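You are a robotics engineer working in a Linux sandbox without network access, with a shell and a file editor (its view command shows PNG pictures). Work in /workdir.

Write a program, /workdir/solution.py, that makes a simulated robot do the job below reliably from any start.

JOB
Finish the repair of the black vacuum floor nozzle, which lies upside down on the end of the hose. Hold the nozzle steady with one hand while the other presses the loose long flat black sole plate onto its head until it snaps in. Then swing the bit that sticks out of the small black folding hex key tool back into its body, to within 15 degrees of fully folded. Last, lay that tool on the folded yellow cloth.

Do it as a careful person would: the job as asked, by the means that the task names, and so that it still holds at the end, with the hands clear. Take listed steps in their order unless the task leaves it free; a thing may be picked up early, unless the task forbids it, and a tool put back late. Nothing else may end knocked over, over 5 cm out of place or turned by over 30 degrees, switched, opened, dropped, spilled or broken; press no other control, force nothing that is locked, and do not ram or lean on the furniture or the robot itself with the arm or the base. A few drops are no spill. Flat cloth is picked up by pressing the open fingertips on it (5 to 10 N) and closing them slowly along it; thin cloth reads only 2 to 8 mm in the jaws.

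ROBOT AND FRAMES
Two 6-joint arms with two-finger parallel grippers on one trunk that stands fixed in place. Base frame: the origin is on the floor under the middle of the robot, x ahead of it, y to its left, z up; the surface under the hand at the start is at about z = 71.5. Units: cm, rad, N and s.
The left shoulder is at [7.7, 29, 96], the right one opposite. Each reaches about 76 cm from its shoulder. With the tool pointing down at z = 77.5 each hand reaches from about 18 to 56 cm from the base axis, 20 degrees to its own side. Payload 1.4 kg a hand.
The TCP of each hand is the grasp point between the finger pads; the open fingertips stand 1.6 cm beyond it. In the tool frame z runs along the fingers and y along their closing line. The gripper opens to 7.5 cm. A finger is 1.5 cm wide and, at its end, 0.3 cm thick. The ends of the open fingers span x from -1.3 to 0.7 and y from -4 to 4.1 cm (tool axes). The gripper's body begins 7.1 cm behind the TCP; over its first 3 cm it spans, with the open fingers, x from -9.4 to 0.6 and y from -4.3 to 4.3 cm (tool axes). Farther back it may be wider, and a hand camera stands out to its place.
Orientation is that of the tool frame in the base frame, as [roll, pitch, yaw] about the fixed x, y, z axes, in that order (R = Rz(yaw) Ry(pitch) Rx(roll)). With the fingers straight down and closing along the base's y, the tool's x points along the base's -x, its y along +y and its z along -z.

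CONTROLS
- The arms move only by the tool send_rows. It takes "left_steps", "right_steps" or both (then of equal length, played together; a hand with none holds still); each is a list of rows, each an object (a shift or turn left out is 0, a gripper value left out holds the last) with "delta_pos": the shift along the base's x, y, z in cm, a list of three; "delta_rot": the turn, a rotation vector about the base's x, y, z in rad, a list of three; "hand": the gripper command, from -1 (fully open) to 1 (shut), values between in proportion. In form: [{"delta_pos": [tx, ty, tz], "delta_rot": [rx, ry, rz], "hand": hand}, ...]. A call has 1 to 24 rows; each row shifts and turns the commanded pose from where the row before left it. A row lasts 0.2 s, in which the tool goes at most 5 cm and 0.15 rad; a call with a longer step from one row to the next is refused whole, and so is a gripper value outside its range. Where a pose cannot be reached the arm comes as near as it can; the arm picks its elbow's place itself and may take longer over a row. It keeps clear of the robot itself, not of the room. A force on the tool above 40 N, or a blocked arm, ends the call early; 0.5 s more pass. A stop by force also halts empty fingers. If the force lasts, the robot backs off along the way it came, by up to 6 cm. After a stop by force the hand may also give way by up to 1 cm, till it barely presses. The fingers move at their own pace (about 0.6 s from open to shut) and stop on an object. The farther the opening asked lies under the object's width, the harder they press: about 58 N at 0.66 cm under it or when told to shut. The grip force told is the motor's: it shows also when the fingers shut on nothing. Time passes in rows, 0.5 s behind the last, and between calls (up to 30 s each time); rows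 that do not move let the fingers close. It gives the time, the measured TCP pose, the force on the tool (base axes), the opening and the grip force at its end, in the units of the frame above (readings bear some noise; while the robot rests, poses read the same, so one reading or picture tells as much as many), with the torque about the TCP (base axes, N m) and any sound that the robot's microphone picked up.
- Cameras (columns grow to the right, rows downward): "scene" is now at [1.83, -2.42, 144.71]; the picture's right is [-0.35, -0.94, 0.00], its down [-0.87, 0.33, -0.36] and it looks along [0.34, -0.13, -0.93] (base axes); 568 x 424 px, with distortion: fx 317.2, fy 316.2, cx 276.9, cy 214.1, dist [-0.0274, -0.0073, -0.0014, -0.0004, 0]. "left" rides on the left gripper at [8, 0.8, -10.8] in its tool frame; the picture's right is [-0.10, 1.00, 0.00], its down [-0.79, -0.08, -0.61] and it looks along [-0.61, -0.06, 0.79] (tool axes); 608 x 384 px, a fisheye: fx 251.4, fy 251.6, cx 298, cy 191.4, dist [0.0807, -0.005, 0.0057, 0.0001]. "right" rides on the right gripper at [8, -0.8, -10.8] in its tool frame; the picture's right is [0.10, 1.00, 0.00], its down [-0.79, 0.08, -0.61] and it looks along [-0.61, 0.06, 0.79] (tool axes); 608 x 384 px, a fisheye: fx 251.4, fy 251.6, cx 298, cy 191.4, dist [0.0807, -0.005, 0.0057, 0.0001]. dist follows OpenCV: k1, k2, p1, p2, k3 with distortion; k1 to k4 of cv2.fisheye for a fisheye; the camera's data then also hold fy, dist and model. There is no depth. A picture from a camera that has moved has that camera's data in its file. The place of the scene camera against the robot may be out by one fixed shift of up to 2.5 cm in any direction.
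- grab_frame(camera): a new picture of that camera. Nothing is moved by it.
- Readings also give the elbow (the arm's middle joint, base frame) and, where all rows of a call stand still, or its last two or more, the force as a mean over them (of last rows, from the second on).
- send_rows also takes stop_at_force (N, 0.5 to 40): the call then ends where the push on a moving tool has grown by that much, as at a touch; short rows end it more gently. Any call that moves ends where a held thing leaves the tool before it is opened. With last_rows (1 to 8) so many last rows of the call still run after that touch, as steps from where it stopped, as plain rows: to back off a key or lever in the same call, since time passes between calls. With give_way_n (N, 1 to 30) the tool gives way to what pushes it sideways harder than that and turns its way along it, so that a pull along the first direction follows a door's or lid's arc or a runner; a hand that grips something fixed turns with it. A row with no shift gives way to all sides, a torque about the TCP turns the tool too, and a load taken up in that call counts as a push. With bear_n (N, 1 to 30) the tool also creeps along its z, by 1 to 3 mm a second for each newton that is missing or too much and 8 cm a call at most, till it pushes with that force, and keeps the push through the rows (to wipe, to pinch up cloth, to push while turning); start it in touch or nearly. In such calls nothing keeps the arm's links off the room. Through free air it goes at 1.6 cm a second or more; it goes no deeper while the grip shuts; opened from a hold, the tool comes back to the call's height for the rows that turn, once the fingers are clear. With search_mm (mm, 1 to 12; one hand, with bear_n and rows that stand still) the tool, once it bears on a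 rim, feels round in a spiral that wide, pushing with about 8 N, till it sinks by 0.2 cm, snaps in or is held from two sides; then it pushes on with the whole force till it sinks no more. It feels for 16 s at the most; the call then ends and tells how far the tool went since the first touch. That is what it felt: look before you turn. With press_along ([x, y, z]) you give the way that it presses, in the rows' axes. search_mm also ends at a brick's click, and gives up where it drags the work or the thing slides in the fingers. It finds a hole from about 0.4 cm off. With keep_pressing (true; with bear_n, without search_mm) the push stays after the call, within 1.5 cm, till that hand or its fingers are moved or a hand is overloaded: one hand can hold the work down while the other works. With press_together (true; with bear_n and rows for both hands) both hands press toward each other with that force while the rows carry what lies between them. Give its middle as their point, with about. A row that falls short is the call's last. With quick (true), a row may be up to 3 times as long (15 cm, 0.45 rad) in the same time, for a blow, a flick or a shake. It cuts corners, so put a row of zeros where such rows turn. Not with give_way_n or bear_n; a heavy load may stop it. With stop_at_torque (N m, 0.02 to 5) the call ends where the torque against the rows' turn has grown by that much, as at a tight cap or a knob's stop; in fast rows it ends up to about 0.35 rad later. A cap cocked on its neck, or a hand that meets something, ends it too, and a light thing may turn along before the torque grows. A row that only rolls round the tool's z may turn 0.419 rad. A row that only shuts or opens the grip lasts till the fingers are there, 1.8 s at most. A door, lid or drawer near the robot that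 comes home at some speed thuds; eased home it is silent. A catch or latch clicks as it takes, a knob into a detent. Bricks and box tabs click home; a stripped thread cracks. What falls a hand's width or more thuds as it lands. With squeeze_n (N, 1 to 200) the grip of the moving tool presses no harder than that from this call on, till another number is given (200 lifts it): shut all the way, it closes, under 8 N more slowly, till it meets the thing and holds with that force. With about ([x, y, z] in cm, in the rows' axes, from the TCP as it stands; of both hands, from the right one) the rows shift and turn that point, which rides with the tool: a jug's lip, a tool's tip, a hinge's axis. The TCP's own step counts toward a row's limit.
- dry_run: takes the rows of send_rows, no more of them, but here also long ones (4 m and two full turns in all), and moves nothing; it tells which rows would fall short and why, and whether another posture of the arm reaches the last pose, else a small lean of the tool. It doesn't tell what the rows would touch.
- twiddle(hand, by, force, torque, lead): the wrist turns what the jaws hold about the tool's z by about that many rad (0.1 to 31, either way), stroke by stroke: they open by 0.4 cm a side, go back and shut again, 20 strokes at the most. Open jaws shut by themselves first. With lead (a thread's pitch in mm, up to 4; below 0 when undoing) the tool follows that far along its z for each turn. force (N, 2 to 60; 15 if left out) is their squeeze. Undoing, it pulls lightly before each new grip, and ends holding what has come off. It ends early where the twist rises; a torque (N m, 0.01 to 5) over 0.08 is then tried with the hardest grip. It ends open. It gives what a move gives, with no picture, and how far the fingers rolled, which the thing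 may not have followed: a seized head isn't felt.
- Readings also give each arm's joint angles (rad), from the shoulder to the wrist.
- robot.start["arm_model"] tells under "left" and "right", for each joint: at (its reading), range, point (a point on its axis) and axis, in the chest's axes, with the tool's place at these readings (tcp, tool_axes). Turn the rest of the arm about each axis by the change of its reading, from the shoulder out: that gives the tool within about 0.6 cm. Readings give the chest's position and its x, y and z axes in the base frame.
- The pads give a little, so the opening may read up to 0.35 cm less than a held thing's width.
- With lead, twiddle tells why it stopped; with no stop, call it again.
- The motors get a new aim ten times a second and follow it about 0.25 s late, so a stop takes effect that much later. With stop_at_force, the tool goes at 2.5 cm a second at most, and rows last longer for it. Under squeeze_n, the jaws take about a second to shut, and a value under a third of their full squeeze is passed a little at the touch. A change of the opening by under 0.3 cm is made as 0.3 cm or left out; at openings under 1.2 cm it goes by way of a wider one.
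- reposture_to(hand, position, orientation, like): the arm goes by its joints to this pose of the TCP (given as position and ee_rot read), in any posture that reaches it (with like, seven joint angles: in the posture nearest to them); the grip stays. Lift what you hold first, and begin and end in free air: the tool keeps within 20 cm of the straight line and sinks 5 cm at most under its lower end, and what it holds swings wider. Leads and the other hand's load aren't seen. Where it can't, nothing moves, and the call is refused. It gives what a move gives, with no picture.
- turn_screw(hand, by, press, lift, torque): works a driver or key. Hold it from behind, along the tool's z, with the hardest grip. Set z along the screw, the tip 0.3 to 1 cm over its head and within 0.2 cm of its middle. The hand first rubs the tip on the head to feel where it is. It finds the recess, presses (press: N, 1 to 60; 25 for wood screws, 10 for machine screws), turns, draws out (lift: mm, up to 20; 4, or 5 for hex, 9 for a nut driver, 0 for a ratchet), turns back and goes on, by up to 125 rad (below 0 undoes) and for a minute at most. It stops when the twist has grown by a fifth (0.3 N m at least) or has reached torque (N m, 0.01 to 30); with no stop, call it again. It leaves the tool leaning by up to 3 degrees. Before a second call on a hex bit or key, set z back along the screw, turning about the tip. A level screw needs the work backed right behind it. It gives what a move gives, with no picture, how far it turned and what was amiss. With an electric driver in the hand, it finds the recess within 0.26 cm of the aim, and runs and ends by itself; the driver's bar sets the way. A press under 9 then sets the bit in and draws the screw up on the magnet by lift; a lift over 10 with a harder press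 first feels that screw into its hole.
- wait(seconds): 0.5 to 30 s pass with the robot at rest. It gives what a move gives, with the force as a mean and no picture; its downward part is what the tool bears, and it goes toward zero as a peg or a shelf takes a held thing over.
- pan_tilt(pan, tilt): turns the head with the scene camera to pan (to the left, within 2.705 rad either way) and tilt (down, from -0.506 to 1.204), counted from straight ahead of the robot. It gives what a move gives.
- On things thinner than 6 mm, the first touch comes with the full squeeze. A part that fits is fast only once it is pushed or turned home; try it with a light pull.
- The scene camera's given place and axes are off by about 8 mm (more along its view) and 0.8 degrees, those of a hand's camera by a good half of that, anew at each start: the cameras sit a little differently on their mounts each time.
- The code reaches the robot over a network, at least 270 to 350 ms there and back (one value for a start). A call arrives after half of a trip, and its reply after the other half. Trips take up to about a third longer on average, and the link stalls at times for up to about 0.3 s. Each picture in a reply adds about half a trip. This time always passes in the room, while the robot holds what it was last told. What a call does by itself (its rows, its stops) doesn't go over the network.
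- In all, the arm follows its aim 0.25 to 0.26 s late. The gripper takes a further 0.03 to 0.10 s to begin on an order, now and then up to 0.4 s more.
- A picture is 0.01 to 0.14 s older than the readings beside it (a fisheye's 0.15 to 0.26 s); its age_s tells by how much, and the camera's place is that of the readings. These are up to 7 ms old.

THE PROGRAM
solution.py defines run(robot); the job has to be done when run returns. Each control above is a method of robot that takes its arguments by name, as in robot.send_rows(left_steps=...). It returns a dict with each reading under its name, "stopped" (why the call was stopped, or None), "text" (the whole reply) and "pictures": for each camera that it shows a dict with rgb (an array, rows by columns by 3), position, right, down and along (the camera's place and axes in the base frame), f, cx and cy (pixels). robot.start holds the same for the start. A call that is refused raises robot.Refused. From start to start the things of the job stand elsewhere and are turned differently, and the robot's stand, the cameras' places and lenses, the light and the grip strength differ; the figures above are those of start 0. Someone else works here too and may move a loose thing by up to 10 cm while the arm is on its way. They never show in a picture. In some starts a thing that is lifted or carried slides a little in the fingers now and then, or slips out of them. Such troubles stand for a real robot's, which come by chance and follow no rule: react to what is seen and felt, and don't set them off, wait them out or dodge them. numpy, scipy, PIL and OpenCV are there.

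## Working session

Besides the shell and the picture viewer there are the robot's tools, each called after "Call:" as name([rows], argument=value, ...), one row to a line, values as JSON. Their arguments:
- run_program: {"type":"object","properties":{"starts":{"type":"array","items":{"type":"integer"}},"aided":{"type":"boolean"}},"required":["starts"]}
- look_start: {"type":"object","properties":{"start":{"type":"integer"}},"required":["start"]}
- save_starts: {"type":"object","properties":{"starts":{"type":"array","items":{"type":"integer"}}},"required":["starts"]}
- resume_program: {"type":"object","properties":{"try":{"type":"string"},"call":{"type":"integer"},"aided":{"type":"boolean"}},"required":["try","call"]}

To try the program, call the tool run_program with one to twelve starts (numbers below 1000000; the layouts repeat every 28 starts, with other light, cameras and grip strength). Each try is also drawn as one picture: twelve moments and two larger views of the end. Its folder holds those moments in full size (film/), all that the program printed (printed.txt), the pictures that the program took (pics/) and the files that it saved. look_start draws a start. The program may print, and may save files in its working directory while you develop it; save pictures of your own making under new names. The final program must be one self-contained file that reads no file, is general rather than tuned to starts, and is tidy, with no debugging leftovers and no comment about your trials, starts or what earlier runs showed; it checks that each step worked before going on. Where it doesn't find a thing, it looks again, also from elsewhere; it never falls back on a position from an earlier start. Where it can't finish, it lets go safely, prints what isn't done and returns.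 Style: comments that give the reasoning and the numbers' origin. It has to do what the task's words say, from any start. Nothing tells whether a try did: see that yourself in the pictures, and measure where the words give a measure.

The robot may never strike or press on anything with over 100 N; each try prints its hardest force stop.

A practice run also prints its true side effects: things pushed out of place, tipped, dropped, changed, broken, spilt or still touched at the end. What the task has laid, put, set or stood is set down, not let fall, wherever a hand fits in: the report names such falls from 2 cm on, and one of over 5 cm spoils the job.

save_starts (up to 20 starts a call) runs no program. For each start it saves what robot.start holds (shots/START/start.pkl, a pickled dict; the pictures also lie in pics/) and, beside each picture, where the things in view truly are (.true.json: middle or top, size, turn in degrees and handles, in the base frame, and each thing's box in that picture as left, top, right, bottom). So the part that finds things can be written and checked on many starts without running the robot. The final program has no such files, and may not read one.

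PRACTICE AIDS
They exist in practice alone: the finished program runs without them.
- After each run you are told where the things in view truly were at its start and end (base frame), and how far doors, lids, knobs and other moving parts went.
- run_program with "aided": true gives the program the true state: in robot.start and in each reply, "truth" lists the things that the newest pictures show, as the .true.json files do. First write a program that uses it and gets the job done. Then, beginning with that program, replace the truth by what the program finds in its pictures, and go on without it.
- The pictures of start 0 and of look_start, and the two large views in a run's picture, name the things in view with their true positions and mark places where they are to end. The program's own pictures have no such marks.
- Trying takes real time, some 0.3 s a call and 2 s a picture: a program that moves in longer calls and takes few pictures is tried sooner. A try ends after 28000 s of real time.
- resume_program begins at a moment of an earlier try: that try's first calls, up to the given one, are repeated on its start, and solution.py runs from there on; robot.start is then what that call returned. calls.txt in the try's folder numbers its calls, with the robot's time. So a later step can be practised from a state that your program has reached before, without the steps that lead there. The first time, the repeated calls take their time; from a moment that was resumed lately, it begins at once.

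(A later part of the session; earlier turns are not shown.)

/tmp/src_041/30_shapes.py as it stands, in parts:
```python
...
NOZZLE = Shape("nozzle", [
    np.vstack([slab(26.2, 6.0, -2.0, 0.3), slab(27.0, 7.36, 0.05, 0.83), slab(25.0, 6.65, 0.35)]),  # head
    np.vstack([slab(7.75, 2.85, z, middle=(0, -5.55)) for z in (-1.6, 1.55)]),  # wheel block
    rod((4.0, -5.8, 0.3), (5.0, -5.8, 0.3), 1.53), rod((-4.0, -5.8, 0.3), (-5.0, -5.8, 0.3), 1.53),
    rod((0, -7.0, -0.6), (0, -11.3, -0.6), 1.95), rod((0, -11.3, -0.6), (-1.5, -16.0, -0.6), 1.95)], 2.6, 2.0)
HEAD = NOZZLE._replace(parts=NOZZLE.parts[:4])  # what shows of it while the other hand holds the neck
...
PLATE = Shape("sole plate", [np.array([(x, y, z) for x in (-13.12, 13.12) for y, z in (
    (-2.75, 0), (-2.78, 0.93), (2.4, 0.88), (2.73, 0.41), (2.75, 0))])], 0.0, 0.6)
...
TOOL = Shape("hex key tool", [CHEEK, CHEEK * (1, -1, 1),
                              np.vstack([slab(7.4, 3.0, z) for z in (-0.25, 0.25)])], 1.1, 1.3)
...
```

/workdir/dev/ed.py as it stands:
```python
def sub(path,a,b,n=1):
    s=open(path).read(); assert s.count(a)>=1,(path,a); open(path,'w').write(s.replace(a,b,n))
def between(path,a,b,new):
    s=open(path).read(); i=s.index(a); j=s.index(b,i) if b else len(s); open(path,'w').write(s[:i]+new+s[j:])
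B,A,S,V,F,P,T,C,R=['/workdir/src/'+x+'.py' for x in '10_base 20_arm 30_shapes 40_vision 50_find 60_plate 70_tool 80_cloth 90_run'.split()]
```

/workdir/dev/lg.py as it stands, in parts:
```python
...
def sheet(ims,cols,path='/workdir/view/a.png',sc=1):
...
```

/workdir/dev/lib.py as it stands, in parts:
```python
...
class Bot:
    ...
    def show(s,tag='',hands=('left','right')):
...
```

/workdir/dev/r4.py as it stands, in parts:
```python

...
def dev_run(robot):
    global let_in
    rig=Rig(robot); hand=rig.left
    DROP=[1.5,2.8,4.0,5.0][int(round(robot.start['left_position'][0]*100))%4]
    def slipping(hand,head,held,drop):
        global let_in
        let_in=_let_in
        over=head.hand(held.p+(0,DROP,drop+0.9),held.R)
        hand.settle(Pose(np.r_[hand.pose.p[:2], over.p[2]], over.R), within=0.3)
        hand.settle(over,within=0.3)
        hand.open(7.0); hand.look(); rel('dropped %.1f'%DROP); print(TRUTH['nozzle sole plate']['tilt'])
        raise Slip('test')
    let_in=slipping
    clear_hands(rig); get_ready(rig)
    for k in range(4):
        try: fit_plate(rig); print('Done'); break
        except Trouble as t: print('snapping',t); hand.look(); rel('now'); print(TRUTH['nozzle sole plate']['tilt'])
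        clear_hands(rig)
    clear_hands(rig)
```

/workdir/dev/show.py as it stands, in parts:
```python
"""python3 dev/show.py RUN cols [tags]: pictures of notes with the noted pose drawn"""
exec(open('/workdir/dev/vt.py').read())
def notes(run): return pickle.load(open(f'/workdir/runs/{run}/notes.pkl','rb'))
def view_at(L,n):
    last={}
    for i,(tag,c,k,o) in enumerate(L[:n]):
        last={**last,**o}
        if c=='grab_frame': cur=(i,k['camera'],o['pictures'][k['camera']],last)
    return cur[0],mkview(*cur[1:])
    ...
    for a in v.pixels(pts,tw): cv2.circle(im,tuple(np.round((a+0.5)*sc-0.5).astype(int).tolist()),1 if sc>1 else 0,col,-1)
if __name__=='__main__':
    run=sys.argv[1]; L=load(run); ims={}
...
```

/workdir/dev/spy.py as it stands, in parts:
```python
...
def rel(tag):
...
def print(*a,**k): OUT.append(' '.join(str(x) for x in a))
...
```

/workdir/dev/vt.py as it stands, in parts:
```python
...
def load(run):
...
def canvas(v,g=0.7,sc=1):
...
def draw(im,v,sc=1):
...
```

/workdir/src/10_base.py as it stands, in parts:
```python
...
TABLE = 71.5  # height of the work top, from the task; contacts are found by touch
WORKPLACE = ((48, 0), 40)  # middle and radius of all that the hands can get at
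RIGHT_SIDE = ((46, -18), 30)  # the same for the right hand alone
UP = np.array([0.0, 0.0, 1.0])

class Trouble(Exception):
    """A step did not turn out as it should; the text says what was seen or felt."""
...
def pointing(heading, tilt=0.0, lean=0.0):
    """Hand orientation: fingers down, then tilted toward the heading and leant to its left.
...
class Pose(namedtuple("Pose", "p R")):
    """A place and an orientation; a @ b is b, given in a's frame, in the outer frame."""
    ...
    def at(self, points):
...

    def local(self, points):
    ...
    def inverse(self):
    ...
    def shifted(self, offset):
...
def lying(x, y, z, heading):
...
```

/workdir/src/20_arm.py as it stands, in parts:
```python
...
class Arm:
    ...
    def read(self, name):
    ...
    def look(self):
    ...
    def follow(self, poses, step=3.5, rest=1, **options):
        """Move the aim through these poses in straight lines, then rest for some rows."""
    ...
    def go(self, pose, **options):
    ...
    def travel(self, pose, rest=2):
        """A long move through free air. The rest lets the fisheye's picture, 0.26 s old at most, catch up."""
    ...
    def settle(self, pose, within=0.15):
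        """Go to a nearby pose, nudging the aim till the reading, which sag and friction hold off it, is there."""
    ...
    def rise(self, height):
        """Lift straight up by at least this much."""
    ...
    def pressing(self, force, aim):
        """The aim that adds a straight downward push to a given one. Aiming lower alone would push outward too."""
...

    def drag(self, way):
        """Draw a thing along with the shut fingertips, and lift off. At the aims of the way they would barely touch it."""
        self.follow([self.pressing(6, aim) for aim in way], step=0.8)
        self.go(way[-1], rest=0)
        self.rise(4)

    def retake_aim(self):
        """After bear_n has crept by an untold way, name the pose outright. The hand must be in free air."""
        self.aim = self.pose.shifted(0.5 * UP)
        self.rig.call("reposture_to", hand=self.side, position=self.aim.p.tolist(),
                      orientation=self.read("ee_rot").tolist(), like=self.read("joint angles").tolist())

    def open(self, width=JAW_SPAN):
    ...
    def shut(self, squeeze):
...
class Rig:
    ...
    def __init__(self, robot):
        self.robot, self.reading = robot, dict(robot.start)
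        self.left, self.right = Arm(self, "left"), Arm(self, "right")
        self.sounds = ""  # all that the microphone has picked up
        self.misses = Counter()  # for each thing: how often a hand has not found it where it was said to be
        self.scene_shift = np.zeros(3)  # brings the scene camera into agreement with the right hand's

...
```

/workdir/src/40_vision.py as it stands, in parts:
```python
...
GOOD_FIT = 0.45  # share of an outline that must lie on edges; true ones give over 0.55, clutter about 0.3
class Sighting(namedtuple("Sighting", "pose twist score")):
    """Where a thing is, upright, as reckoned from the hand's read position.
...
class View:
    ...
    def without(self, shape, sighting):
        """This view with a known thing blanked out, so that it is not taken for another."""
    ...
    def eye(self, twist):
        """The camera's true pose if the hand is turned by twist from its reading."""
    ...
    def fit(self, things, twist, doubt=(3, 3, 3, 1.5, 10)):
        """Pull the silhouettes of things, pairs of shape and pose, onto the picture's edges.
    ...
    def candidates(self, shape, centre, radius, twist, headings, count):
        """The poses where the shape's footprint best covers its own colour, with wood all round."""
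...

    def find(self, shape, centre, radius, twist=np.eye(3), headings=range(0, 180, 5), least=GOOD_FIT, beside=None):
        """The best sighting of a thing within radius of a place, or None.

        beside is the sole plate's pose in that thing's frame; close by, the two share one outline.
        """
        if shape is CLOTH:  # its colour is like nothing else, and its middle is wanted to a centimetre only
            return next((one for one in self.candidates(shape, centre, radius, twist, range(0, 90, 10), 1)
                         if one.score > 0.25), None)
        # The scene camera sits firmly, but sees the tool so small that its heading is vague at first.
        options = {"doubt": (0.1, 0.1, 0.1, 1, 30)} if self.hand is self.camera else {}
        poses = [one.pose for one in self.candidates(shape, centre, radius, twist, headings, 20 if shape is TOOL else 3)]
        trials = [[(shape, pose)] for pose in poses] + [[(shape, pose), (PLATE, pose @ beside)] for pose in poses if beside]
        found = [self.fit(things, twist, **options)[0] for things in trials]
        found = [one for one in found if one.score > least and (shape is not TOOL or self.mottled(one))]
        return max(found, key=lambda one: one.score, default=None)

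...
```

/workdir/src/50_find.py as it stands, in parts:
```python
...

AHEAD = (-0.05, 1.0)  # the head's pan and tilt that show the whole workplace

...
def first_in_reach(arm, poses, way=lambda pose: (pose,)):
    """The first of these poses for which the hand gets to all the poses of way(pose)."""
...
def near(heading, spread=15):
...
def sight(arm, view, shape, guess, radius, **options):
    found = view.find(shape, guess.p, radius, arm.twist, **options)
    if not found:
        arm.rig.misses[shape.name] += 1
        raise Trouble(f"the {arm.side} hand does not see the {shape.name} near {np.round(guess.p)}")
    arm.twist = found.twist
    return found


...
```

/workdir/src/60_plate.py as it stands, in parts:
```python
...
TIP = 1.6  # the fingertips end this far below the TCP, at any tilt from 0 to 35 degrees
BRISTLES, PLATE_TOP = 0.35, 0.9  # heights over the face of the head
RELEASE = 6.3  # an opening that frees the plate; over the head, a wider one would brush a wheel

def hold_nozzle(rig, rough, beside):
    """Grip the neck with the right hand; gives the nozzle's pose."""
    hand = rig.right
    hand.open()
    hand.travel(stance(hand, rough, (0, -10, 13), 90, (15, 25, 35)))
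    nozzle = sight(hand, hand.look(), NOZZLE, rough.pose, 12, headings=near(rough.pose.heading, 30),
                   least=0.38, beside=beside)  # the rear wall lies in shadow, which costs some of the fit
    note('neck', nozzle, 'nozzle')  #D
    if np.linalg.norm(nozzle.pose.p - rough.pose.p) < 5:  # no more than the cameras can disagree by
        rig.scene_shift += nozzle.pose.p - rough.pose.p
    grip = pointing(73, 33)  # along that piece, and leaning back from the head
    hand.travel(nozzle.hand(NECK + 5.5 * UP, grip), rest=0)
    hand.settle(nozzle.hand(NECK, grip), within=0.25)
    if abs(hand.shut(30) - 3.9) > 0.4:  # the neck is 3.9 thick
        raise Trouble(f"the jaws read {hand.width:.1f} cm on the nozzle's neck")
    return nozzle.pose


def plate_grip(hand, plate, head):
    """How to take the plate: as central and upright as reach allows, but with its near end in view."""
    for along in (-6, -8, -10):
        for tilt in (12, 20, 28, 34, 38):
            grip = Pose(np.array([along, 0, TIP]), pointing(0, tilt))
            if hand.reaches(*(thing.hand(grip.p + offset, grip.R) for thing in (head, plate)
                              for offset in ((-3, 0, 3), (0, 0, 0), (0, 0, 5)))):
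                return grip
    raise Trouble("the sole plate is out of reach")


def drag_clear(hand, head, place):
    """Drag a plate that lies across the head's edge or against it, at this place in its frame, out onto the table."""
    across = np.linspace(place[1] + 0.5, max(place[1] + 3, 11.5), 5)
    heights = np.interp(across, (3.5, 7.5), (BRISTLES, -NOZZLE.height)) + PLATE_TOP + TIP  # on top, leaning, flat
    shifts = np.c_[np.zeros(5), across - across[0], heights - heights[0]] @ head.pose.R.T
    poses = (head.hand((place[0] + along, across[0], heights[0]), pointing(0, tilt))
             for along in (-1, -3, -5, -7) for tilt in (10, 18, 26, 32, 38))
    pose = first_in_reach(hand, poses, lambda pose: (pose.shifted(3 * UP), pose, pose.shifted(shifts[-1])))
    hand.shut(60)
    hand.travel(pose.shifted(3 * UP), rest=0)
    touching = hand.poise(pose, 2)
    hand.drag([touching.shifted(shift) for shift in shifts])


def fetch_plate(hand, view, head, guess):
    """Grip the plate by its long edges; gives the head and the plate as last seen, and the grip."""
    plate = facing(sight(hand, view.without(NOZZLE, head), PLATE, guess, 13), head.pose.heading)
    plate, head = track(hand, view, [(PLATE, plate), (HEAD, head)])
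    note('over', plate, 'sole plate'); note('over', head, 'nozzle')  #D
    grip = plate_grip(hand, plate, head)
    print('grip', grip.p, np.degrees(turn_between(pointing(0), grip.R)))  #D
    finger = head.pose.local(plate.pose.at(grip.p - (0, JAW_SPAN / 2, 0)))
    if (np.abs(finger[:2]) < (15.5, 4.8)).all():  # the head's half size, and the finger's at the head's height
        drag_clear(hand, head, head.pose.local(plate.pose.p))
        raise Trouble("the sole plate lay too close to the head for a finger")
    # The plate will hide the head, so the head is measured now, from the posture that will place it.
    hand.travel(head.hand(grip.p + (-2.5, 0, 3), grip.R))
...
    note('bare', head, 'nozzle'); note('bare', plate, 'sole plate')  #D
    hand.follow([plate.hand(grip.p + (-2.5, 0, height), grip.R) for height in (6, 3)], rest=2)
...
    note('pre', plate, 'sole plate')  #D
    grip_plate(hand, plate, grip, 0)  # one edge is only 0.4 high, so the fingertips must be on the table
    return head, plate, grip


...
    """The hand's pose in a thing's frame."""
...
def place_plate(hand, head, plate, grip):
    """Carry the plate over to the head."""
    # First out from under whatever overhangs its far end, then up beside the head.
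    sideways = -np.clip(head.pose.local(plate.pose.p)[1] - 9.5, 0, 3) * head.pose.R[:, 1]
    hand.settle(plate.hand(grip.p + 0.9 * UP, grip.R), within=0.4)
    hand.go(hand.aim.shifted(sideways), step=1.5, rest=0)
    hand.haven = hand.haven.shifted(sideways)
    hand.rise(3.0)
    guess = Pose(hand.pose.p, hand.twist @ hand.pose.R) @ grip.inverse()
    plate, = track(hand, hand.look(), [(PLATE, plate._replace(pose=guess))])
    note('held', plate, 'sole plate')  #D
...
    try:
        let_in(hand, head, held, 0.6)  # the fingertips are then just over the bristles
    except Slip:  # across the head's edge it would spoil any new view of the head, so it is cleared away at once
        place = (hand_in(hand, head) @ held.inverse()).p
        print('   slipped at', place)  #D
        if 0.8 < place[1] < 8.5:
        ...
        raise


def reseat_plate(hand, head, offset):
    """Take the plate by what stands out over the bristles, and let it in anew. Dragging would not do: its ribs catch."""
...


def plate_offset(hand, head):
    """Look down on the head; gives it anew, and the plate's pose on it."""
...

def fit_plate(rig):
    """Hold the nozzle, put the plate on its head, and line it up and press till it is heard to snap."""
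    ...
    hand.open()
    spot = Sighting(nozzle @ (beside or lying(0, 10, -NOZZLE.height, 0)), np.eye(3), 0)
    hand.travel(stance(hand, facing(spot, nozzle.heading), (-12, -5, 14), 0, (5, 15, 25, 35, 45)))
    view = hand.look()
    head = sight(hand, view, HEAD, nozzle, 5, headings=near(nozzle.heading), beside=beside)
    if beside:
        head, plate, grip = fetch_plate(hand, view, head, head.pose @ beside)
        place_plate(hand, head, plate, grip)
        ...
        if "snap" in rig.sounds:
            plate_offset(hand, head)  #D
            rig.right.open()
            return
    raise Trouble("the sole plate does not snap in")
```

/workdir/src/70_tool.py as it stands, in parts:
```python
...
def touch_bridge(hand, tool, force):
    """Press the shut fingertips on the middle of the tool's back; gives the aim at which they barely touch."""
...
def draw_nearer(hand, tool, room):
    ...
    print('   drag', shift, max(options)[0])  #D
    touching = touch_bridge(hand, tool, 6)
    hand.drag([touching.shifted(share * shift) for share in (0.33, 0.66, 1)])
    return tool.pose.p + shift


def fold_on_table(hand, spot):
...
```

Call:
run_program(starts=[4,19,13,25], aided=true)

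```text
start 4: the program ran to its end; ended at 312 s after 172 calls; force stops 0; side effects: none; picture: runs/047_start4/film.png
truly, at the start (base frame, cm): vacuum floor nozzle middle [45.2, 2.1, 73.5], turned 105.0 degrees; nozzle head middle [53.7, 6.5, 72.8], turned to 0.0 degrees (shut -14.0, open 14.0); fold-out cross-head bit middle [49.9, -14.4, 72.5], turned to 178.0 degrees (shut 0.0, open 180.0); folding hex key tool middle [54.3, -17.4, 72.6], turned 58.0 degrees; folded cleaning cloth middle [39.6, -24.0, 72.5], turned -135.0 degrees; near nozzle wheel middle [46.4, 6.9, 74.4], turned to 0.0 degrees (shut 0.0, open 360.0); vacuum hose handle middle [30.8, -9.4, 73.4], turned 105.0 degrees; steel parts dish middle [44.2, -40.7, 72.3], turned -131.0 degrees; far nozzle wheel middle [51.4, -0.5, 74.4], turned to 0.0 degrees (shut 0.0, open 360.0); plastic chip middle [15.2, -22.7, 71.6], turned -165.0 degrees; six millimetre hex key middle [56.4, -18.0, 72.7], turned to 0.0 degrees (shut 0.0, open 180.0); nozzle sole plate middle [63.0, 14.9, 72.0], turned -135.0 degrees; black hand vacuum plug middle [71.1, -28.6, 73.4], turned 110.0 degrees
truly, at the end (base frame, cm): vacuum floor nozzle middle [44.5, 3.7, 73.5], turned 107.0 degrees; nozzle head middle [52.9, 8.3, 72.8], turned to -0.0 degrees (shut -14.0, open 14.0); fold-out cross-head bit middle [49.9, -14.4, 72.5], turned to 178.0 degrees (shut 0.0, open 180.0); folding hex key tool middle [54.3, -17.4, 72.6], turned 58.0 degrees; folded cleaning cloth middle [39.6, -24.0, 72.5], turned -135.0 degrees; steel parts dish middle [44.2, -40.7, 72.3], turned -131.0 degrees; vacuum hose handle middle [30.6, -8.4, 73.4], turned 108.0 degrees; near nozzle wheel middle [45.6, 8.5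, 74.4], turned to -0.1 degrees (shut 0.0, open 360.0)
truly, parts that move: nozzle head turns from -14 (shut) to 14 (open) degrees: 0 at the start, -0.4 to 0 on the way, -0 at the end; fold-out cross-head bit turns from 0 (shut) to 180 (open) degrees: 178 at the start, 178 to 178 on the way, 178 at the end; near nozzle wheel turns from 0 (shut) to 360 (open) degrees: 0 at the start, -0.1 to 0 on the way, -0.1 at the end; far nozzle wheel turns from 0 (shut) to 360 (open) degrees: 0 at the start, -0.1 to 0 on the way, -0.1 at the end; six millimetre hex key turns from 0 (shut) to 180 (open) degrees: 0 at the start, 0 to 0 on the way, 0 at the end; two millimetre hex key turns from 0 (shut) to 180 (open) degrees: 0 at the start, 0 to 0 on the way, 0 at the end; three millimetre hex key turns from 0 (shut) to 180 (open) degrees: 0 at the start, 0 to 0 on the way, 0 at the end; fan speed knob turns from 0 (shut) to 100 (open) degrees: 0 at the start, 0 to 0 on the way, 0 at the end
snapping test
snapping the left hand does not see the sole plate near [60.  9. 72.]
snapping the left hand does not see the sole plate near [61.  8. 72.]
snapping the sole plate lay too close to the head for a finger

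start 19: the program ran to its end; ended at 373 s after 209 calls; force stops 0; side effects: none; picture: runs/047_start19/film.png
truly, at the start (base frame, cm): vacuum floor nozzle middle [45.2, 2.1, 73.5], turned 105.0 degrees; nozzle head middle [53.7, 6.5, 72.8], turned to 0.0 degrees (shut -14.0, open 14.0); fold-out cross-head bit middle [51.7, -20.8, 72.5], turned to 178.0 degrees (shut 0.0, open 180.0); folding hex key tool middle [51.8, -15.5, 72.6], turned -179.0 degrees; folded cleaning cloth middle [39.6, -24.0, 72.5], turned -135.0 degrees; near nozzle wheel middle [46.4, 6.9, 74.4], turned to 0.0 degrees (shut 0.0, open 360.0); vacuum hose handle middle [30.8, -9.4, 73.4], turned 105.0 degrees; far nozzle wheel middle [51.4, -0.5, 74.4], turned to 0.0 degrees (shut 0.0, open 360.0); steel parts dish middle [44.2, -40.7, 72.3], turned -131.0 degrees; plastic chip middle [15.2, -22.7, 71.6], turned -165.0 degrees; six millimetre hex key middle [51.2, -13.4, 72.7], turned to 0.0 degrees (shut 0.0, open 180.0); nozzle sole plate middle [63.0, 14.9, 72.0], turned -135.0 degrees
truly, at the end (base frame, cm): vacuum floor nozzle middle [44.8, 3.0, 73.5], turned 106.0 degrees; nozzle head middle [53.2, 7.5, 72.8], turned to 0.1 degrees (shut -14.0, open 14.0); fold-out cross-head bit middle [51.7, -20.8, 72.5], turned to 178.0 degrees (shut 0.0, open 180.0); folding hex key tool middle [51.8, -15.5, 72.6], turned -179.0 degrees; folded cleaning cloth middle [39.6, -24.0, 72.5], turned -135.0 degrees; steel parts dish middle [44.2, -40.7, 72.3], turned -131.0 degrees; vacuum hose handle middle [30.6, -8.9, 73.5], turned 107.0 degrees; six millimetre hex key middle [51.2, -13.4, 72.7], turned to 0.0 degrees (shut 0.0, open 180.0); near nozzle wheel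 middle [45.9, 7.8, 74.4], turned to 0.0 degrees (shut 0.0, open 360.0); five millimetre hex key middle [52.1, -13.4, 72.7], turned to 0.0 degrees (shut 0.0, open 180.0); four millimetre hex key middle [52.8, -13.4, 72.7], turned to 0.0 degrees (shut 0.0, open 180.0)
truly, parts that move: nozzle head turns from -14 (shut) to 14 (open) degrees: 0 at the start, 0 to 0.1 on the way, 0.1 at the end; fold-out cross-head bit turns from 0 (shut) to 180 (open) degrees: 178 at the start, 178 to 178 on the way, 178 at the end; near nozzle wheel turns from 0 (shut) to 360 (open) degrees: 0 at the start, 0 to 0 on the way, 0 at the end; far nozzle wheel turns from 0 (shut) to 360 (open) degrees: 0 at the start, 0 to 0 on the way, 0 at the end; six millimetre hex key turns from 0 (shut) to 180 (open) degrees: 0 at the start, 0 to 0 on the way, 0 at the end; five millimetre hex key turns from 0 (shut) to 180 (open) degrees: 0 at the start, 0 to 0 on the way, 0 at the end; four millimetre hex key turns from 0 (shut) to 180 (open) degrees: 0 at the start, 0 to 0 on the way, 0 at the end; fan speed knob turns from 0 (shut) to 100 (open) degrees: 0 at the start, 0 to 0 on the way, 0 at the end
snapping stopped in row 3 (left hand): the held thing left the tool; the commanded pose is now the measured one
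snapping test
snapping the left hand does not see the nozzle near [56.  8. 74.]
snapping the sole plate lay too close to the head for a finger

start 13: the program ran to its end; ended at 286 s after 164 calls; force stops 0; side effects: none; picture: runs/047_start13/film.png
truly, at the start (base frame, cm): vacuum floor nozzle middle [45.2, 2.1, 73.5], turned 105.0 degrees; nozzle head middle [53.7, 6.5, 72.8], turned to 0.0 degrees (shut -14.0, open 14.0); folding hex key tool middle [53.0, -12.4, 72.6], turned 120.0 degrees; folded cleaning cloth middle [39.6, -24.0, 72.5], turned -135.0 degrees; vacuum hose handle middle [30.8, -9.4, 73.4], turned 105.0 degrees; near nozzle wheel middle [46.4, 6.9, 74.4], turned to 0.0 degrees (shut 0.0, open 360.0); far nozzle wheel middle [51.4, -0.5, 74.4], turned to 0.0 degrees (shut 0.0, open 360.0); steel parts dish middle [44.2, -40.7, 72.3], turned -131.0 degrees
truly, at the end (base frame, cm): vacuum floor nozzle middle [45.4, 4.0, 73.6], turned 100.0 degrees; nozzle head middle [54.2, 7.6, 72.8], turned to 0.7 degrees (shut -14.0, open 14.0); fold-out cross-head bit middle [48.4, -14.9, 72.5], turned to 178.0 degrees (shut 0.0, open 180.0); folding hex key tool middle [53.0, -12.4, 72.6], turned 120.0 degrees; folded cleaning cloth middle [39.6, -24.0, 72.5], turned -135.0 degrees; steel parts dish middle [44.2, -40.7, 72.3], turned -131.0 degrees; vacuum hose handle middle [30.6, -7.1, 73.5], turned 105.0 degrees; near nozzle wheel middle [47.0, 8.7, 74.4], turned to 0.0 degrees (shut 0.0, open 360.0)
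truly, parts that move: nozzle head turns from -14 (shut) to 14 (open) degrees: 0 at the start, 0 to 0.7 on the way, 0.7 at the end; near nozzle wheel turns from 0 (shut) to 360 (open) degrees: 0 at the start, 0 to 0 on the way, 0 at the end; far nozzle wheel turns from 0 (shut) to 360 (open) degrees: 0 at the start, 0 to 0 on the way, 0 at the end; fold-out cross-head bit turns from 0 (shut) to 180 (open) degrees: 178 at the start, 178 to 178 on the way, 178 at the end; two millimetre hex key turns from 0 (shut) to 180 (open) degrees: 0 at the start, 0 to 0 on the way, 0 at the end; three millimetre hex key turns from 0 (shut) to 180 (open) degrees: 0 at the start, 0 to 0 on the way, 0 at the end; six millimetre hex key turns from 0 (shut) to 180 (open) degrees: 0 at the start, 0 to 0 on the way, 0 at the end; five millimetre hex key turns from 0 (shut) to 180 (open) degrees: 0 at the start, 0 to 0 on the way, 0 at the end
snapping test
snapping the sole plate is out of reach
snapping the sole plate is out of reach
snapping the sole plate is out of reach

start 25: the program ran to its end; ended at 397 s after 234 calls; force stops 1, the hardest at 40 N; side effects: none; picture: runs/047_start25/film.png
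truly, at the start (base frame, cm): vacuum floor nozzle middle [48.8, -1.5, 73.5], turned 105.0 degrees; nozzle head middle [57.2, 2.9, 72.8], turned to 0.0 degrees (shut -14.0, open 14.0); fold-out cross-head bit middle [56.9, -22.7, 72.5], turned to 178.0 degrees (shut 0.0, open 180.0); folding hex key tool middle [60.9, -19.2, 72.6], turned 134.0 degrees; folded cleaning cloth middle [43.1, -27.6, 72.5], turned -135.0 degrees; steel parts dish middle [47.7, -44.2, 72.3], turned -131.0 degrees; vacuum hose handle middle [34.3, -13.0, 73.4], turned 105.0 degrees; plastic chip middle [18.7, -26.2, 71.6], turned -165.0 degrees; far nozzle wheel middle [54.9, -4.0, 74.4], turned to 0.0 degrees (shut 0.0, open 360.0); black hand vacuum plug middle [74.6, -32.2, 73.4], turned 110.0 degrees; near nozzle wheel middle [49.9, 3.4, 74.4], turned to 0.0 degrees (shut 0.0, open 360.0)
truly, at the end (base frame, cm): vacuum floor nozzle middle [48.6, -0.8, 73.5], turned 105.0 degrees; nozzle head middle [57.1, 3.6, 72.8], turned to -0.0 degrees (shut -14.0, open 14.0); fold-out cross-head bit middle [56.9, -22.7, 72.5], turned to 178.0 degrees (shut 0.0, open 180.0); folding hex key tool middle [60.9, -19.2, 72.6], turned 134.0 degrees; folded cleaning cloth middle [43.1, -27.6, 72.5], turned -135.0 degrees; steel parts dish middle [47.7, -44.2, 72.3], turned -131.0 degrees; vacuum hose handle middle [34.3, -12.5, 73.4], turned 106.0 degrees
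truly, parts that move: nozzle head turns from -14 (shut) to 14 (open) degrees: 0 at the start, -0.1 to 1.1 on the way, -0 at the end; fold-out cross-head bit turns from 0 (shut) to 180 (open) degrees: 178 at the start, 178 to 178 on the way, 178 at the end; far nozzle wheel turns from 0 (shut) to 360 (open) degrees: 0 at the start, 0 to 0 on the way, 0 at the end; near nozzle wheel turns from 0 (shut) to 360 (open) degrees: 0 at the start, 0 to 0 on the way, 0 at the end; hand vacuum switch turns from -11 (shut) to 11 (open) degrees: -11 at the start, -11 to -11 on the way, -11 at the end; six millimetre hex key turns from 0 (shut) to 180 (open) degrees: 0 at the start, 0 to 0 on the way, 0 at the end; three millimetre hex key turns from 0 (shut) to 180 (open) degrees: 0 at the start, 0 to 0 on the way, 0 at the end; five millimetre hex key turns from 0 (shut) to 180 (open) degrees: 0 at the start, 0 to 0 on the way, 0 at the end
snapping stopped in row 17 (left hand): the force on the tool passed its limit at 40 N (the readings are from after the stop); the commanded pose is now the measured one
snapping the sole plate lay too close to the head for a finger
snapping the left hand is held 1.0 cm off its goal
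snapping the left hand cannot reach [61. 11. 74.]
```

```bash
cd /workdir && for d in runs/047_*; do echo == $d; grep -A1 -E "dropped|now TRUE" $d/out.txt | grep -v "^--" | cut -c1-150; grep -E "slipped|snapping|Done|reseat|offset|!!" $d/out.txt | cut -c1-150; done
```

```text
== runs/047_start13
66 dropped 4.0 TRUE plate in head [-0.16  4.94 -0.8 ] 4.1
44
76 now TRUE plate in head [ 1.18 11.27 -2.6 ] -12.4
0
103 now TRUE plate in head [ 1.21 11.19 -2.6 ] -11.6
0
130 now TRUE plate in head [ 2.04 10.85 -2.6 ] -11.6
0
156 now TRUE plate in head [ 2.54 10.62 -2.6 ] -12.4
0
   slipped at [0.12 4.   1.83]
snapping test
snapping the sole plate is out of reach
snapping the sole plate is out of reach
snapping the sole plate is out of reach
== runs/047_start19
55 now TRUE plate in head [-1.44  9.66 -2.6 ] -1.0
0
104 dropped 2.8 TRUE plate in head [-0.15  2.64  0.4 ] 1.0
12
116 now TRUE plate in head [ 0.56  5.29 -0.9 ] 4.0
40
157 now TRUE plate in head [ 0.65  6.32 -1.4 ] 1.0
27
200 now TRUE plate in head [ 1.98  9.34 -2.6 ] -0.8
0
54 !! ['rise', 'place_plate'] None stopped in row 3 (left hand): the held thing left the tool; the commanded pose is now the measured one
snapping stopped in row 3 (left hand): the held thing left the tool; the commanded pose is now the measured one
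   slipped at [0.21 2.85 1.76]
snapping test
snapping the left hand does not see the nozzle near [56.  8. 74.]
snapping the sole plate lay too close to the head for a finger
== runs/047_start25
63 dropped 5.0 TRUE plate in head [ 0.11  5.35 -0.9 ] 3.0
40
76 now TRUE plate in head [ 0.51  6.65 -2.6 ] -1.0
0
127 now TRUE plate in head [ 1.88  8.86 -2.6 ] -9.0
0
188 now TRUE plate in head [4.08 0.5  0.9 ] -2.0
2
226 now TRUE plate in head [ 2.26  8.   -2.6 ] -3.0
0
   slipped at [-0.09  4.93  1.48]
75 !! ['drag', 'drag_clear'] None stopped in row 17 (left hand): the force on the tool passed its limit at 40 N (the readings are from after the stop)
snapping stopped in row 17 (left hand): the force on the tool passed its limit at 40 N (the readings are from after the stop); the commanded pose is n
snapping the sole plate lay too close to the head for a finger
snapping the left hand is held 1.0 cm off its goal
snapping the left hand cannot reach [61. 11. 74.]
== runs/047_start4
62 dropped 1.5 TRUE plate in head [0.22 1.19 0.2 ] 0.2
8
72 now TRUE plate in head [ 2.28  7.31 -2.6 ] 3.2
0
99 now TRUE plate in head [ 2.64  7.3  -2.6 ] 3.2
0
128 now TRUE plate in head [ 3.26  7.13 -2.6 ] 2.4
0
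163 now TRUE plate in head [ 5.09  9.51 -2.6 ] 2.4
0
   slipped at [0.01 1.43 1.59]
snapping test
snapping the left hand does not see the sole plate near [60.  9. 72.]
snapping the left hand does not see the sole plate near [61.  8. 72.]
snapping the sole plate lay too close to the head for a finger
```

```bash
cd /workdir && cat > /tmp/e.py <<'E'
exec(open('dev/ed.py').read())
between(A,'    def drag(','    def retake_aim','')
sub(T,'''    touching = touch_bridge(hand, tool, 6)
    hand.drag([touching.shifted(share * shift) for share in (0.33, 0.66, 1)])
''','''    touching = touch_bridge(hand, tool, 6)
    hand.follow([hand.pressing(6, touching.shifted(share * shift)) for share in (0.33, 0.66, 1)], step=0.8)
    hand.go(touching.shifted(shift), rest=0)
    hand.rise(4)
''')
between(P,'def drag_clear(','def fetch_plate','''def slide_nozzle(rig, shift):
    """Slide the held nozzle over the table, and keep count, so that it can be slid back."""
    hand, before = rig.right, rig.right.pose.p
    hand.settle(hand.pose.shifted(shift * (1, 1, 0)), within=0.5)
    hand.haven = hand.aim
    rig.nozzle_shift += hand.pose.p - before
    print('   slid', shift, rig.nozzle_shift, hand.read('force'))  #D


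''')
sub(A,'''        self.scene_shift = np.zeros(3)''','''        self.nozzle_shift = np.zeros(3)  # how far the nozzle has been slid to make room
        self.scene_shift = np.zeros(3)''')
between(P,'    finger = head.pose.local(','    # The plate will hide','''    along, across, _ = head.pose.local(plate.pose.at(grip.p))
    if abs(along) < 15.5 and abs(across) < ROOMY:
        if abs(across) < ROOMY - 0.9:
            slide_nozzle(hand.rig, (across - ROOMY) * head.pose.R[:, 1])
            raise Trouble("the sole plate lay too close to the head for a finger")
        hand.open(RELEASE)
''')
sub(P,'''RELEASE = 6.3 ''','''ROOMY = 8.6  # a plate this far from the head's middle line leaves room for a fully opened finger
RELEASE = 6.3 ''')
between(P,'    except Slip:','def reseat_plate','''    except Slip:  # across the head's edge it would spoil any new view of the head, so that is put right at once
        along, across, _ = (hand_in(hand, head) @ held.inverse()).p
        print('   slipped at', along, across)  #D
        hand.rise(3)
        if across > 3.3:  # beyond the front bristles it tips off, and its middle comes to lie at 5 or more
            slide_nozzle(hand.rig, (np.clip(across, 5, ROOMY) - ROOMY) * head.pose.R[:, 1])
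            raise
        push_in(hand, head, along, across)


def push_in(hand, head, along, across):
    """Push a plate that overhangs the head back by its front edge, with the shut fingertips just over the bristles."""
    stroke = -(across + 1) * head.pose.R[:, 1]
    poses = (head.hand((along - 1, across + 4.2, BRISTLES + 0.2 + TIP), pointing(0, tilt)) for tilt in (10, 18, 26, 32, 38))
    pose = first_in_reach(hand, poses, lambda pose: (pose.shifted(2 * UP), pose))
    hand.shut(60)
    hand.travel(pose.shifted(2 * UP), rest=0)
    hand.settle(pose)
    hand.settle(pose.shifted(stroke), within=0.3)
    hand.rise(3)
    hand.look(); rel('pushed')  #D


''')
sub(P,'''            plate_offset(hand, head)  #D
''','''            plate_offset(hand, head)  #D
            slide_nozzle(rig, -rig.nozzle_shift)
''')
sub(P,"for along in (-6, -8, -10):\n        for tilt in (12, 20, 28, 34, 38):","for along in (-6, -8, -10, -11.5):\n        for tilt in (12, 20, 28, 34, 38):")
E
python3 /tmp/e.py; sed -n 25,125p src/60_plate.py; sed -i "s/for k in range(4):/for k in range(5):/" dev/r4.py; dev/mk2.sh dev/spy.py dev/r4.py
```

```text
    return nozzle.pose


def plate_grip(hand, plate, head):
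    """How to take the plate: as central and upright as reach allows, but with its near end in view."""
    for along in (-6, -8, -10, -11.5):
        for tilt in (12, 20, 28, 34, 38):
            grip = Pose(np.array([along, 0, TIP]), pointing(0, tilt))
            if hand.reaches(*(thing.hand(grip.p + offset, grip.R) for thing in (head, plate)
                              for offset in ((-3, 0, 3), (0, 0, 0), (0, 0, 5)))):
                return grip
    raise Trouble("the sole plate is out of reach")


def slide_nozzle(rig, shift):
    """Slide the held nozzle over the table, and keep count, so that it can be slid back."""
    hand, before = rig.right, rig.right.pose.p
    hand.settle(hand.pose.shifted(shift * (1, 1, 0)), within=0.5)
    hand.haven = hand.aim
    rig.nozzle_shift += hand.pose.p - before
    print('   slid', shift, rig.nozzle_shift, hand.read('force'))  #D


def fetch_plate(hand, view, head, guess):
    """Grip the plate by its long edges; gives the head and the plate as last seen, and the grip."""
    plate = facing(sight(hand, view.without(NOZZLE, head), PLATE, guess, 13), head.pose.heading)
    plate, head = track(hand, view, [(PLATE, plate), (HEAD, head)])
    note('over', plate, 'sole plate'); note('over', head, 'nozzle')  #D
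    grip = plate_grip(hand, plate, head)
    print('grip', grip.p, np.degrees(turn_between(pointing(0), grip.R)))  #D
    along, across, _ = head.pose.local(plate.pose.at(grip.p))
    if abs(along) < 15.5 and abs(across) < ROOMY:
        if abs(across) < ROOMY - 0.9:
            slide_nozzle(hand.rig, (across - ROOMY) * head.pose.R[:, 1])
            raise Trouble("the sole plate lay too close to the head for a finger")
        hand.open(RELEASE)
    # The plate will hide the head, so the head is measured now, from the posture that will place it.
    hand.travel(head.hand(grip.p + (-2.5, 0, 3), grip.R))
    head, plate = track(hand, hand.look(), [(HEAD, head), (PLATE, plate)])
    note('bare', head, 'nozzle'); note('bare', plate, 'sole plate')  #D
    hand.follow([plate.hand(grip.p + (-2.5, 0, height), grip.R) for height in (6, 3)], rest=2)
    plate, = track(hand, hand.look(), [(PLATE, plate)])
    note('pre', plate, 'sole plate')  #D
    grip_plate(hand, plate, grip, 0)  # one edge is only 0.4 high, so the fingertips must be on the table
    return head, plate, grip


def grip_plate(hand, plate, grip, floor):
    """Go down beside the plate's long edges till the fingertips rest at this height in its frame, and shut."""
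    touching = hand.poise(plate.hand(grip.p + floor * UP, grip.R), 0.8, within=0.15)
    hand.go(hand.pressing(5, touching), step=1)  # pictures tell the height only to that 0.8 cm
    print('touch', plate.pose.local(hand.pose.p), grip.p, hand.read('force'))  #D
    if abs(hand.shut(50) - 5.4) > 0.2:  # the plate is 5.5 wide, and the pads give a little
        raise Trouble(f"the jaws read {hand.width:.1f} cm on the sole plate")


def hand_in(hand, sighting):
    """The hand's pose in a thing's frame."""
    return sighting.pose.inverse() @ Pose(hand.pose.p, sighting.twist @ hand.pose.R)


def let_in(hand, head, held, drop):
    """Let the held plate into the channel between the head's bristles, from this far over its seat.

    The aim is a little toward the front row of bristles, off which the plate slides in; on the rear row it would ride.
    """
    print('held', held.p, np.degrees(turn_between(pointing(0), held.R)))  #D
    seat = head.hand(held.p + (0.05, 0.2, drop), held.R)
    over = seat.shifted(0.9 * UP)
    hand.settle(Pose(np.r_[hand.pose.p[:2], over.p[2]], over.R), within=0.3)  # level first, as its far end may droop
    hand.settle(over, within=0.2)
    hand.settle(seat, within=0.08)
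    hand.open(RELEASE)
    hand.rise(3)


def place_plate(hand, head, plate, grip):
    """Carry the plate over to the head."""
    # First out from under whatever overhangs its far end, then up beside the head.
    sideways = -np.clip(head.pose.local(plate.pose.p)[1] - 9.5, 0, 3) * head.pose.R[:, 1]
    hand.settle(plate.hand(grip.p + 0.9 * UP, grip.R), within=0.4)
    hand.go(hand.aim.shifted(sideways), step=1.5, rest=0)
    hand.haven = hand.haven.shifted(sideways)
    hand.rise(3.0)
    guess = Pose(hand.pose.p, hand.twist @ hand.pose.R) @ grip.inverse()
    plate, = track(hand, hand.look(), [(PLATE, plate._replace(pose=guess))])
    note('held', plate, 'sole plate')  #D
    held = hand_in(hand, plate)
    try:
        let_in(hand, head, held, 0.6)  # the fingertips are then just over the bristles
    except Slip:  # across the head's edge it would spoil any new view of the head, so that is put right at once
        along, across, _ = (hand_in(hand, head) @ held.inverse()).p
        print('   slipped at', along, across)  #D
        hand.rise(3)
        if across > 3.3:  # beyond the front bristles it tips off, and its middle comes to lie at 5 or more
            slide_nozzle(hand.rig, (np.clip(across, 5, ROOMY) - ROOMY) * head.pose.R[:, 1])
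            raise
        push_in(hand, head, along, across)


def push_in(hand, head, along, across):
```

```bash
cd /workdir && python3 - <<'E'
exec(open('dev/vt.py').read())
run='047_start4'; L=load(run)
exec(open('dev/show.py').read().split("if __name__")[0].split('\n',2)[2])
N=notes(run)
ims=[]
for i,x in enumerate(L):
    if x[1]=='grab_frame' and x[2]['camera']=='left' and 'fit_plate' in x[0] and i>72:
        _,v=view_at(L,i+1)
        last=[n for n in N if n[0]<=i]
        S_=lambda tag,k:[Pose(*n[3]) for n in last if n[1] in tag and n[2]==k][-1]
        rough,loose,neck=S_(('scene','high'),'nozzle'),S_(('scene','high'),'sole plate'),S_(('neck',),'nozzle')
        beside=rough.inverse()@loose
        tw=[n[4] for n in last if n[1] in('held','over')][-1]
        head=v.find(HEAD,neck.p,5,tw,near(neck.heading),beside=beside)
        w=v.without(NOZZLE,head)
        pl=w.find(PLATE,head.pose.at(beside.p),13,head.twist,least=0)
        print(i,beside.p,'head',head.score,head.pose.p,'plate',pl and (pl.score,head.pose.local(pl.pose.p)))
        print([(round(c.score,2),head.pose.local(c.pose.p).round(1),c.pose.heading) for c in w.candidates(PLATE,head.pose.at(beside.p),13,head.twist,range(0,180,5),3)])
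        f=v.fit([(PLATE,head.pose@beside),(HEAD,head.pose)],head.twist)
        print('  joint',f[0].score,f[1].score,f[1].pose.local(f[0].pose.p))
        ims.append((str(i),draw(canvas(v,0.6),v))); ims.append((str(i),canvas(w,0.6)))
sheet(ims[:4],2)
E
```

```text
98 [ 2.2   6.76 -2.37] head 0.7803030303030303 [53.23  6.59 74.05] plate (np.float64(0.15789473684210525), array([-4.16,  7.06, -2.72]))
[(np.float32(0.26), array([-8.3,  7.2, -2.6]), np.float64(25.0)), (np.float32(0.26), array([-9.4,  1.3, -2.6]), np.float64(25.0)), (np.float32(0.25), array([-3.1,  8.4, -2.6]), np.float64(155.0))]
  joint 0.41333333333333333 0.8045112781954887 [ 2.68  7.14 -2.6 ]
111 [ 2.62  6.95 -2.45] head 0.6481481481481481 [54.02  6.58 73.93] plate (np.float64(0.8787878787878788), array([ 3.08,  7.02, -2.47]))
[(np.float32(0.35), array([ 1.9,  7.2, -2.4]), np.float64(130.0)), (np.float32(0.31), array([-10.1,   6.2,  -2.4]), np.float64(135.0)), (np.float32(0.29), array([-7.1,  5.2, -2.4]), np.float64(160.0))]
  joint 0.8636363636363636 0.6785714285714286 [ 2.98  6.9  -2.6 ]
127 [ 3.88  7.3  -1.99] head 0.7637795275590551 [53.    7.04 74.08] plate (np.float64(0.44329896907216493), array([ 3.25,  7.37, -2.92]))
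[(np.float32(0.29), array([ 2.8,  2.8, -2.6]), np.float64(105.00000000000001)), (np.float32(0.26), array([-0. ,  9.2, -2.6]), np.float64(145.0)), (np.float32(0.26), array([-6.9,  7.3, -2.6]), np.float64(15.000000000000002))]
  joint 0.47619047619047616 0.7734375 [ 3.24  7.02 -2.6 ]
153 [ 4.28  7.16 -2.54] head 0.75 [52.82  7.5  74.13] plate (np.float64(0.45918367346938777), array([ 3.8 ,  7.09, -2.89]))
[(np.float32(0.28), array([ 3.2,  2.7, -2.6]), np.float64(105.00000000000001)), (np.float32(0.26), array([-2. ,  8.3, -2.6]), np.float64(155.0)), (np.float32(0.25), array([ 3.2,  9.5, -2.6]), np.float64(135.0))]
  joint 0.5301204819277109 0.7165354330708661 [ 3.77  6.93 -2.6 ]
```

View /workdir/view/a.png

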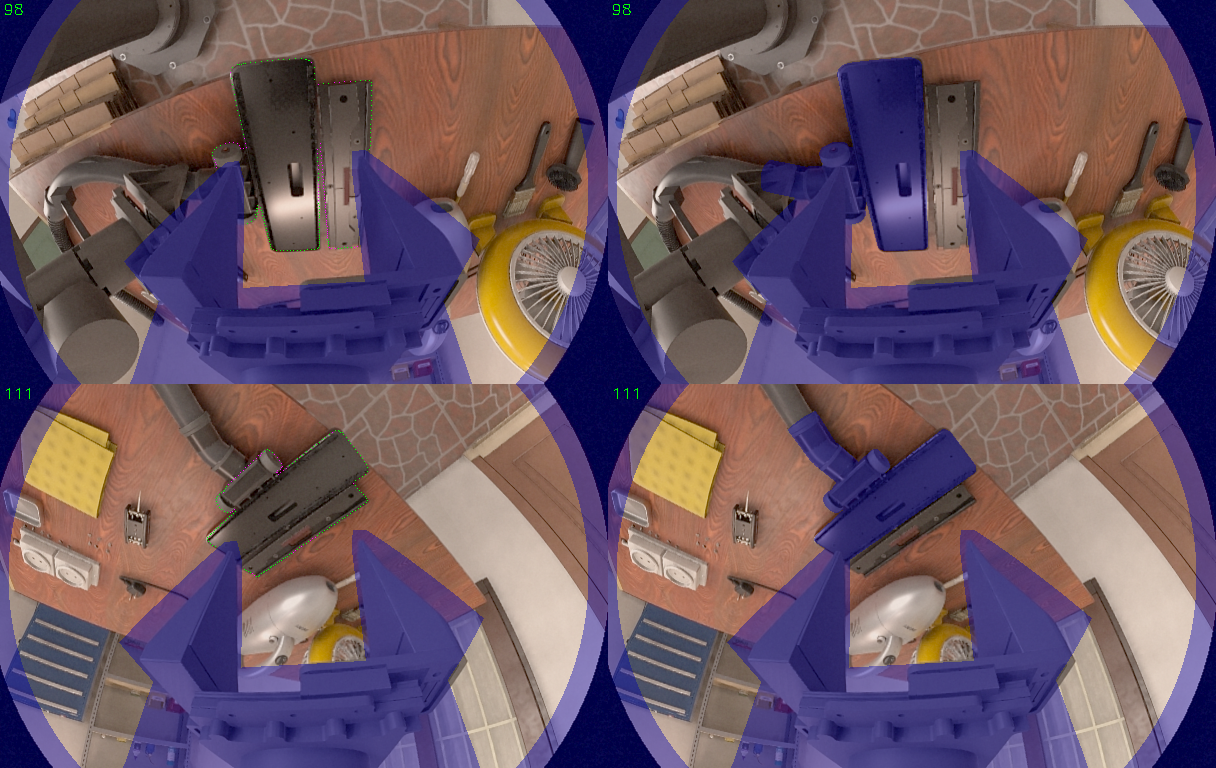

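```bash
cd /workdir && cat > /tmp/e.py <<'E'
exec(open('dev/ed.py').read())
between(P,'    along, across, _ = head.pose.local(plate.pose.at(grip.p))','    # The plate will hide','')
sub(P,"ROOMY = 8.6  # a plate this far from the head's middle line leaves room for a fully opened finger","ROOMY = 9.0  # a plate this far from the head's middle line leaves room for an open finger between them")
between(P,'def slide_nozzle(','def fetch_plate','''def slide_nozzle(rig, shift):
    """Slide the held nozzle over the table, and keep count, so that it can be slid back; gives how far it went."""
    hand, before = rig.right, rig.right.pose
    hand.settle(before.shifted(shift * (1, 1, 0)), within=0.4)
    hand.haven = hand.aim
    rig.nozzle_shift += hand.pose.p - before.p
    print('   slid', shift, rig.nozzle_shift, hand.read('force'))  #D
    return hand.pose.p - before.p


''')
sub(P,'''    hand.open()
    spot = Sighting(nozzle @ (beside or lying(0, 10, -NOZZLE.height, 0)), np.eye(3), 0)
''','''    spot = Sighting(nozzle @ (beside or lying(0, 10, -NOZZLE.height, 0)), np.eye(3), 0)
    if beside and abs(beside.p[0]) < 15 and 5 < beside.p[1] < ROOMY:
        nozzle = nozzle.shifted(slide_nozzle(rig, (beside.p[1] - ROOMY) * nozzle.R[:, 1]))
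        beside = nozzle.inverse() @ spot.pose
    hand.open()
''')
sub(V,'''    def find(self, shape, centre, radius, twist=np.eye(3), headings=range(0, 180, 5), least=GOOD_FIT, beside=None):
        """The best sighting of a thing within radius of a place, or None.
''','''    def find(self, shape, guess, radius, twist=np.eye(3), headings=range(0, 180, 5), least=GOOD_FIT, beside=None):
        """The best sighting of a thing at a guessed pose or within radius of it, or None.
''')
sub(V,"self.candidates(shape, centre, radius, twist, range(0, 90, 10), 1)","self.candidates(shape, guess.p, radius, twist, range(0, 90, 10), 1)")
sub(V,'''        poses = [one.pose for one in self.candidates(shape, centre, radius, twist, headings, 20 if shape is TOOL else 3)]
''','''        rough = self.candidates(shape, guess.p, radius, twist, headings, 20 if shape is TOOL else 3)
        poses = [one.pose for one in rough] + [lying(*guess.p[:2], TABLE + shape.height, guess.heading)]
''')
sub(F,"view.find(shape, guess.p, radius","view.find(shape, guess, radius")
sub(B,'''WORKPLACE = ((48, 0), 40)  # middle and radius of all that the hands can get at
RIGHT_SIDE = ((46, -18), 30)  # the same for the right hand alone
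''','')
sub(F,'''AHEAD = (-0.05, 1.0)''','''WORKPLACE = lying(48, 0, TABLE, 0), 40  # middle and radius of all that the hands can get at
RIGHT_SIDE = lying(46, -18, TABLE, 0), 30  # the same for the right hand alone
AHEAD = (-0.05, 1.0)''')
E
python3 /tmp/e.py; dev/mk2.sh dev/spy.py dev/r4.py; sed -n '/^def fit_plate/,$p' src/60_plate.py
```

```text
def fit_plate(rig):
    """Hold the nozzle, put the plate on its head, and line it up and press till it is heard to snap."""
    if "snap" in rig.sounds:
        return
    hand = rig.left
    rough = survey(rig.right, NOZZLE)
    beside = None  # the plate's pose in the nozzle's frame; if it is not to be seen, it may lie on the head already
    with suppress(Trouble):
        beside = rough.pose.inverse() @ survey(hand, PLATE).pose
    nozzle = hold_nozzle(rig, rough, beside)
    spot = Sighting(nozzle @ (beside or lying(0, 10, -NOZZLE.height, 0)), np.eye(3), 0)
    if beside and abs(beside.p[0]) < 15 and 5 < beside.p[1] < ROOMY:
        nozzle = nozzle.shifted(slide_nozzle(rig, (beside.p[1] - ROOMY) * nozzle.R[:, 1]))
        beside = nozzle.inverse() @ spot.pose
    hand.open()
    hand.travel(stance(hand, facing(spot, nozzle.heading), (-12, -5, 14), 0, (5, 15, 25, 35, 45)))
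    view = hand.look()
    head = sight(hand, view, HEAD, nozzle, 5, headings=near(nozzle.heading), beside=beside)
    if beside:
        head, plate, grip = fetch_plate(hand, view, head, head.pose @ beside)
        place_plate(hand, head, plate, grip)
    for _ in range(4):
        for _ in range(3):
            head, offset = plate_offset(hand, head)
            # Beyond this it rides on the bristles or misses the catches; pressing drags it back a little.
            if -0.13 < offset.p[0] < 0.27 and abs(offset.p[1]) < 0.3 and abs(offset.heading) < 1.7:
                break
            reseat_plate(hand, head, offset)
        press_plate(hand, head)
        if "snap" in rig.sounds:
            plate_offset(hand, head)  #D
            slide_nozzle(rig, -rig.nozzle_shift)
            rig.right.open()
            return
    raise Trouble("the sole plate does not snap in")
```

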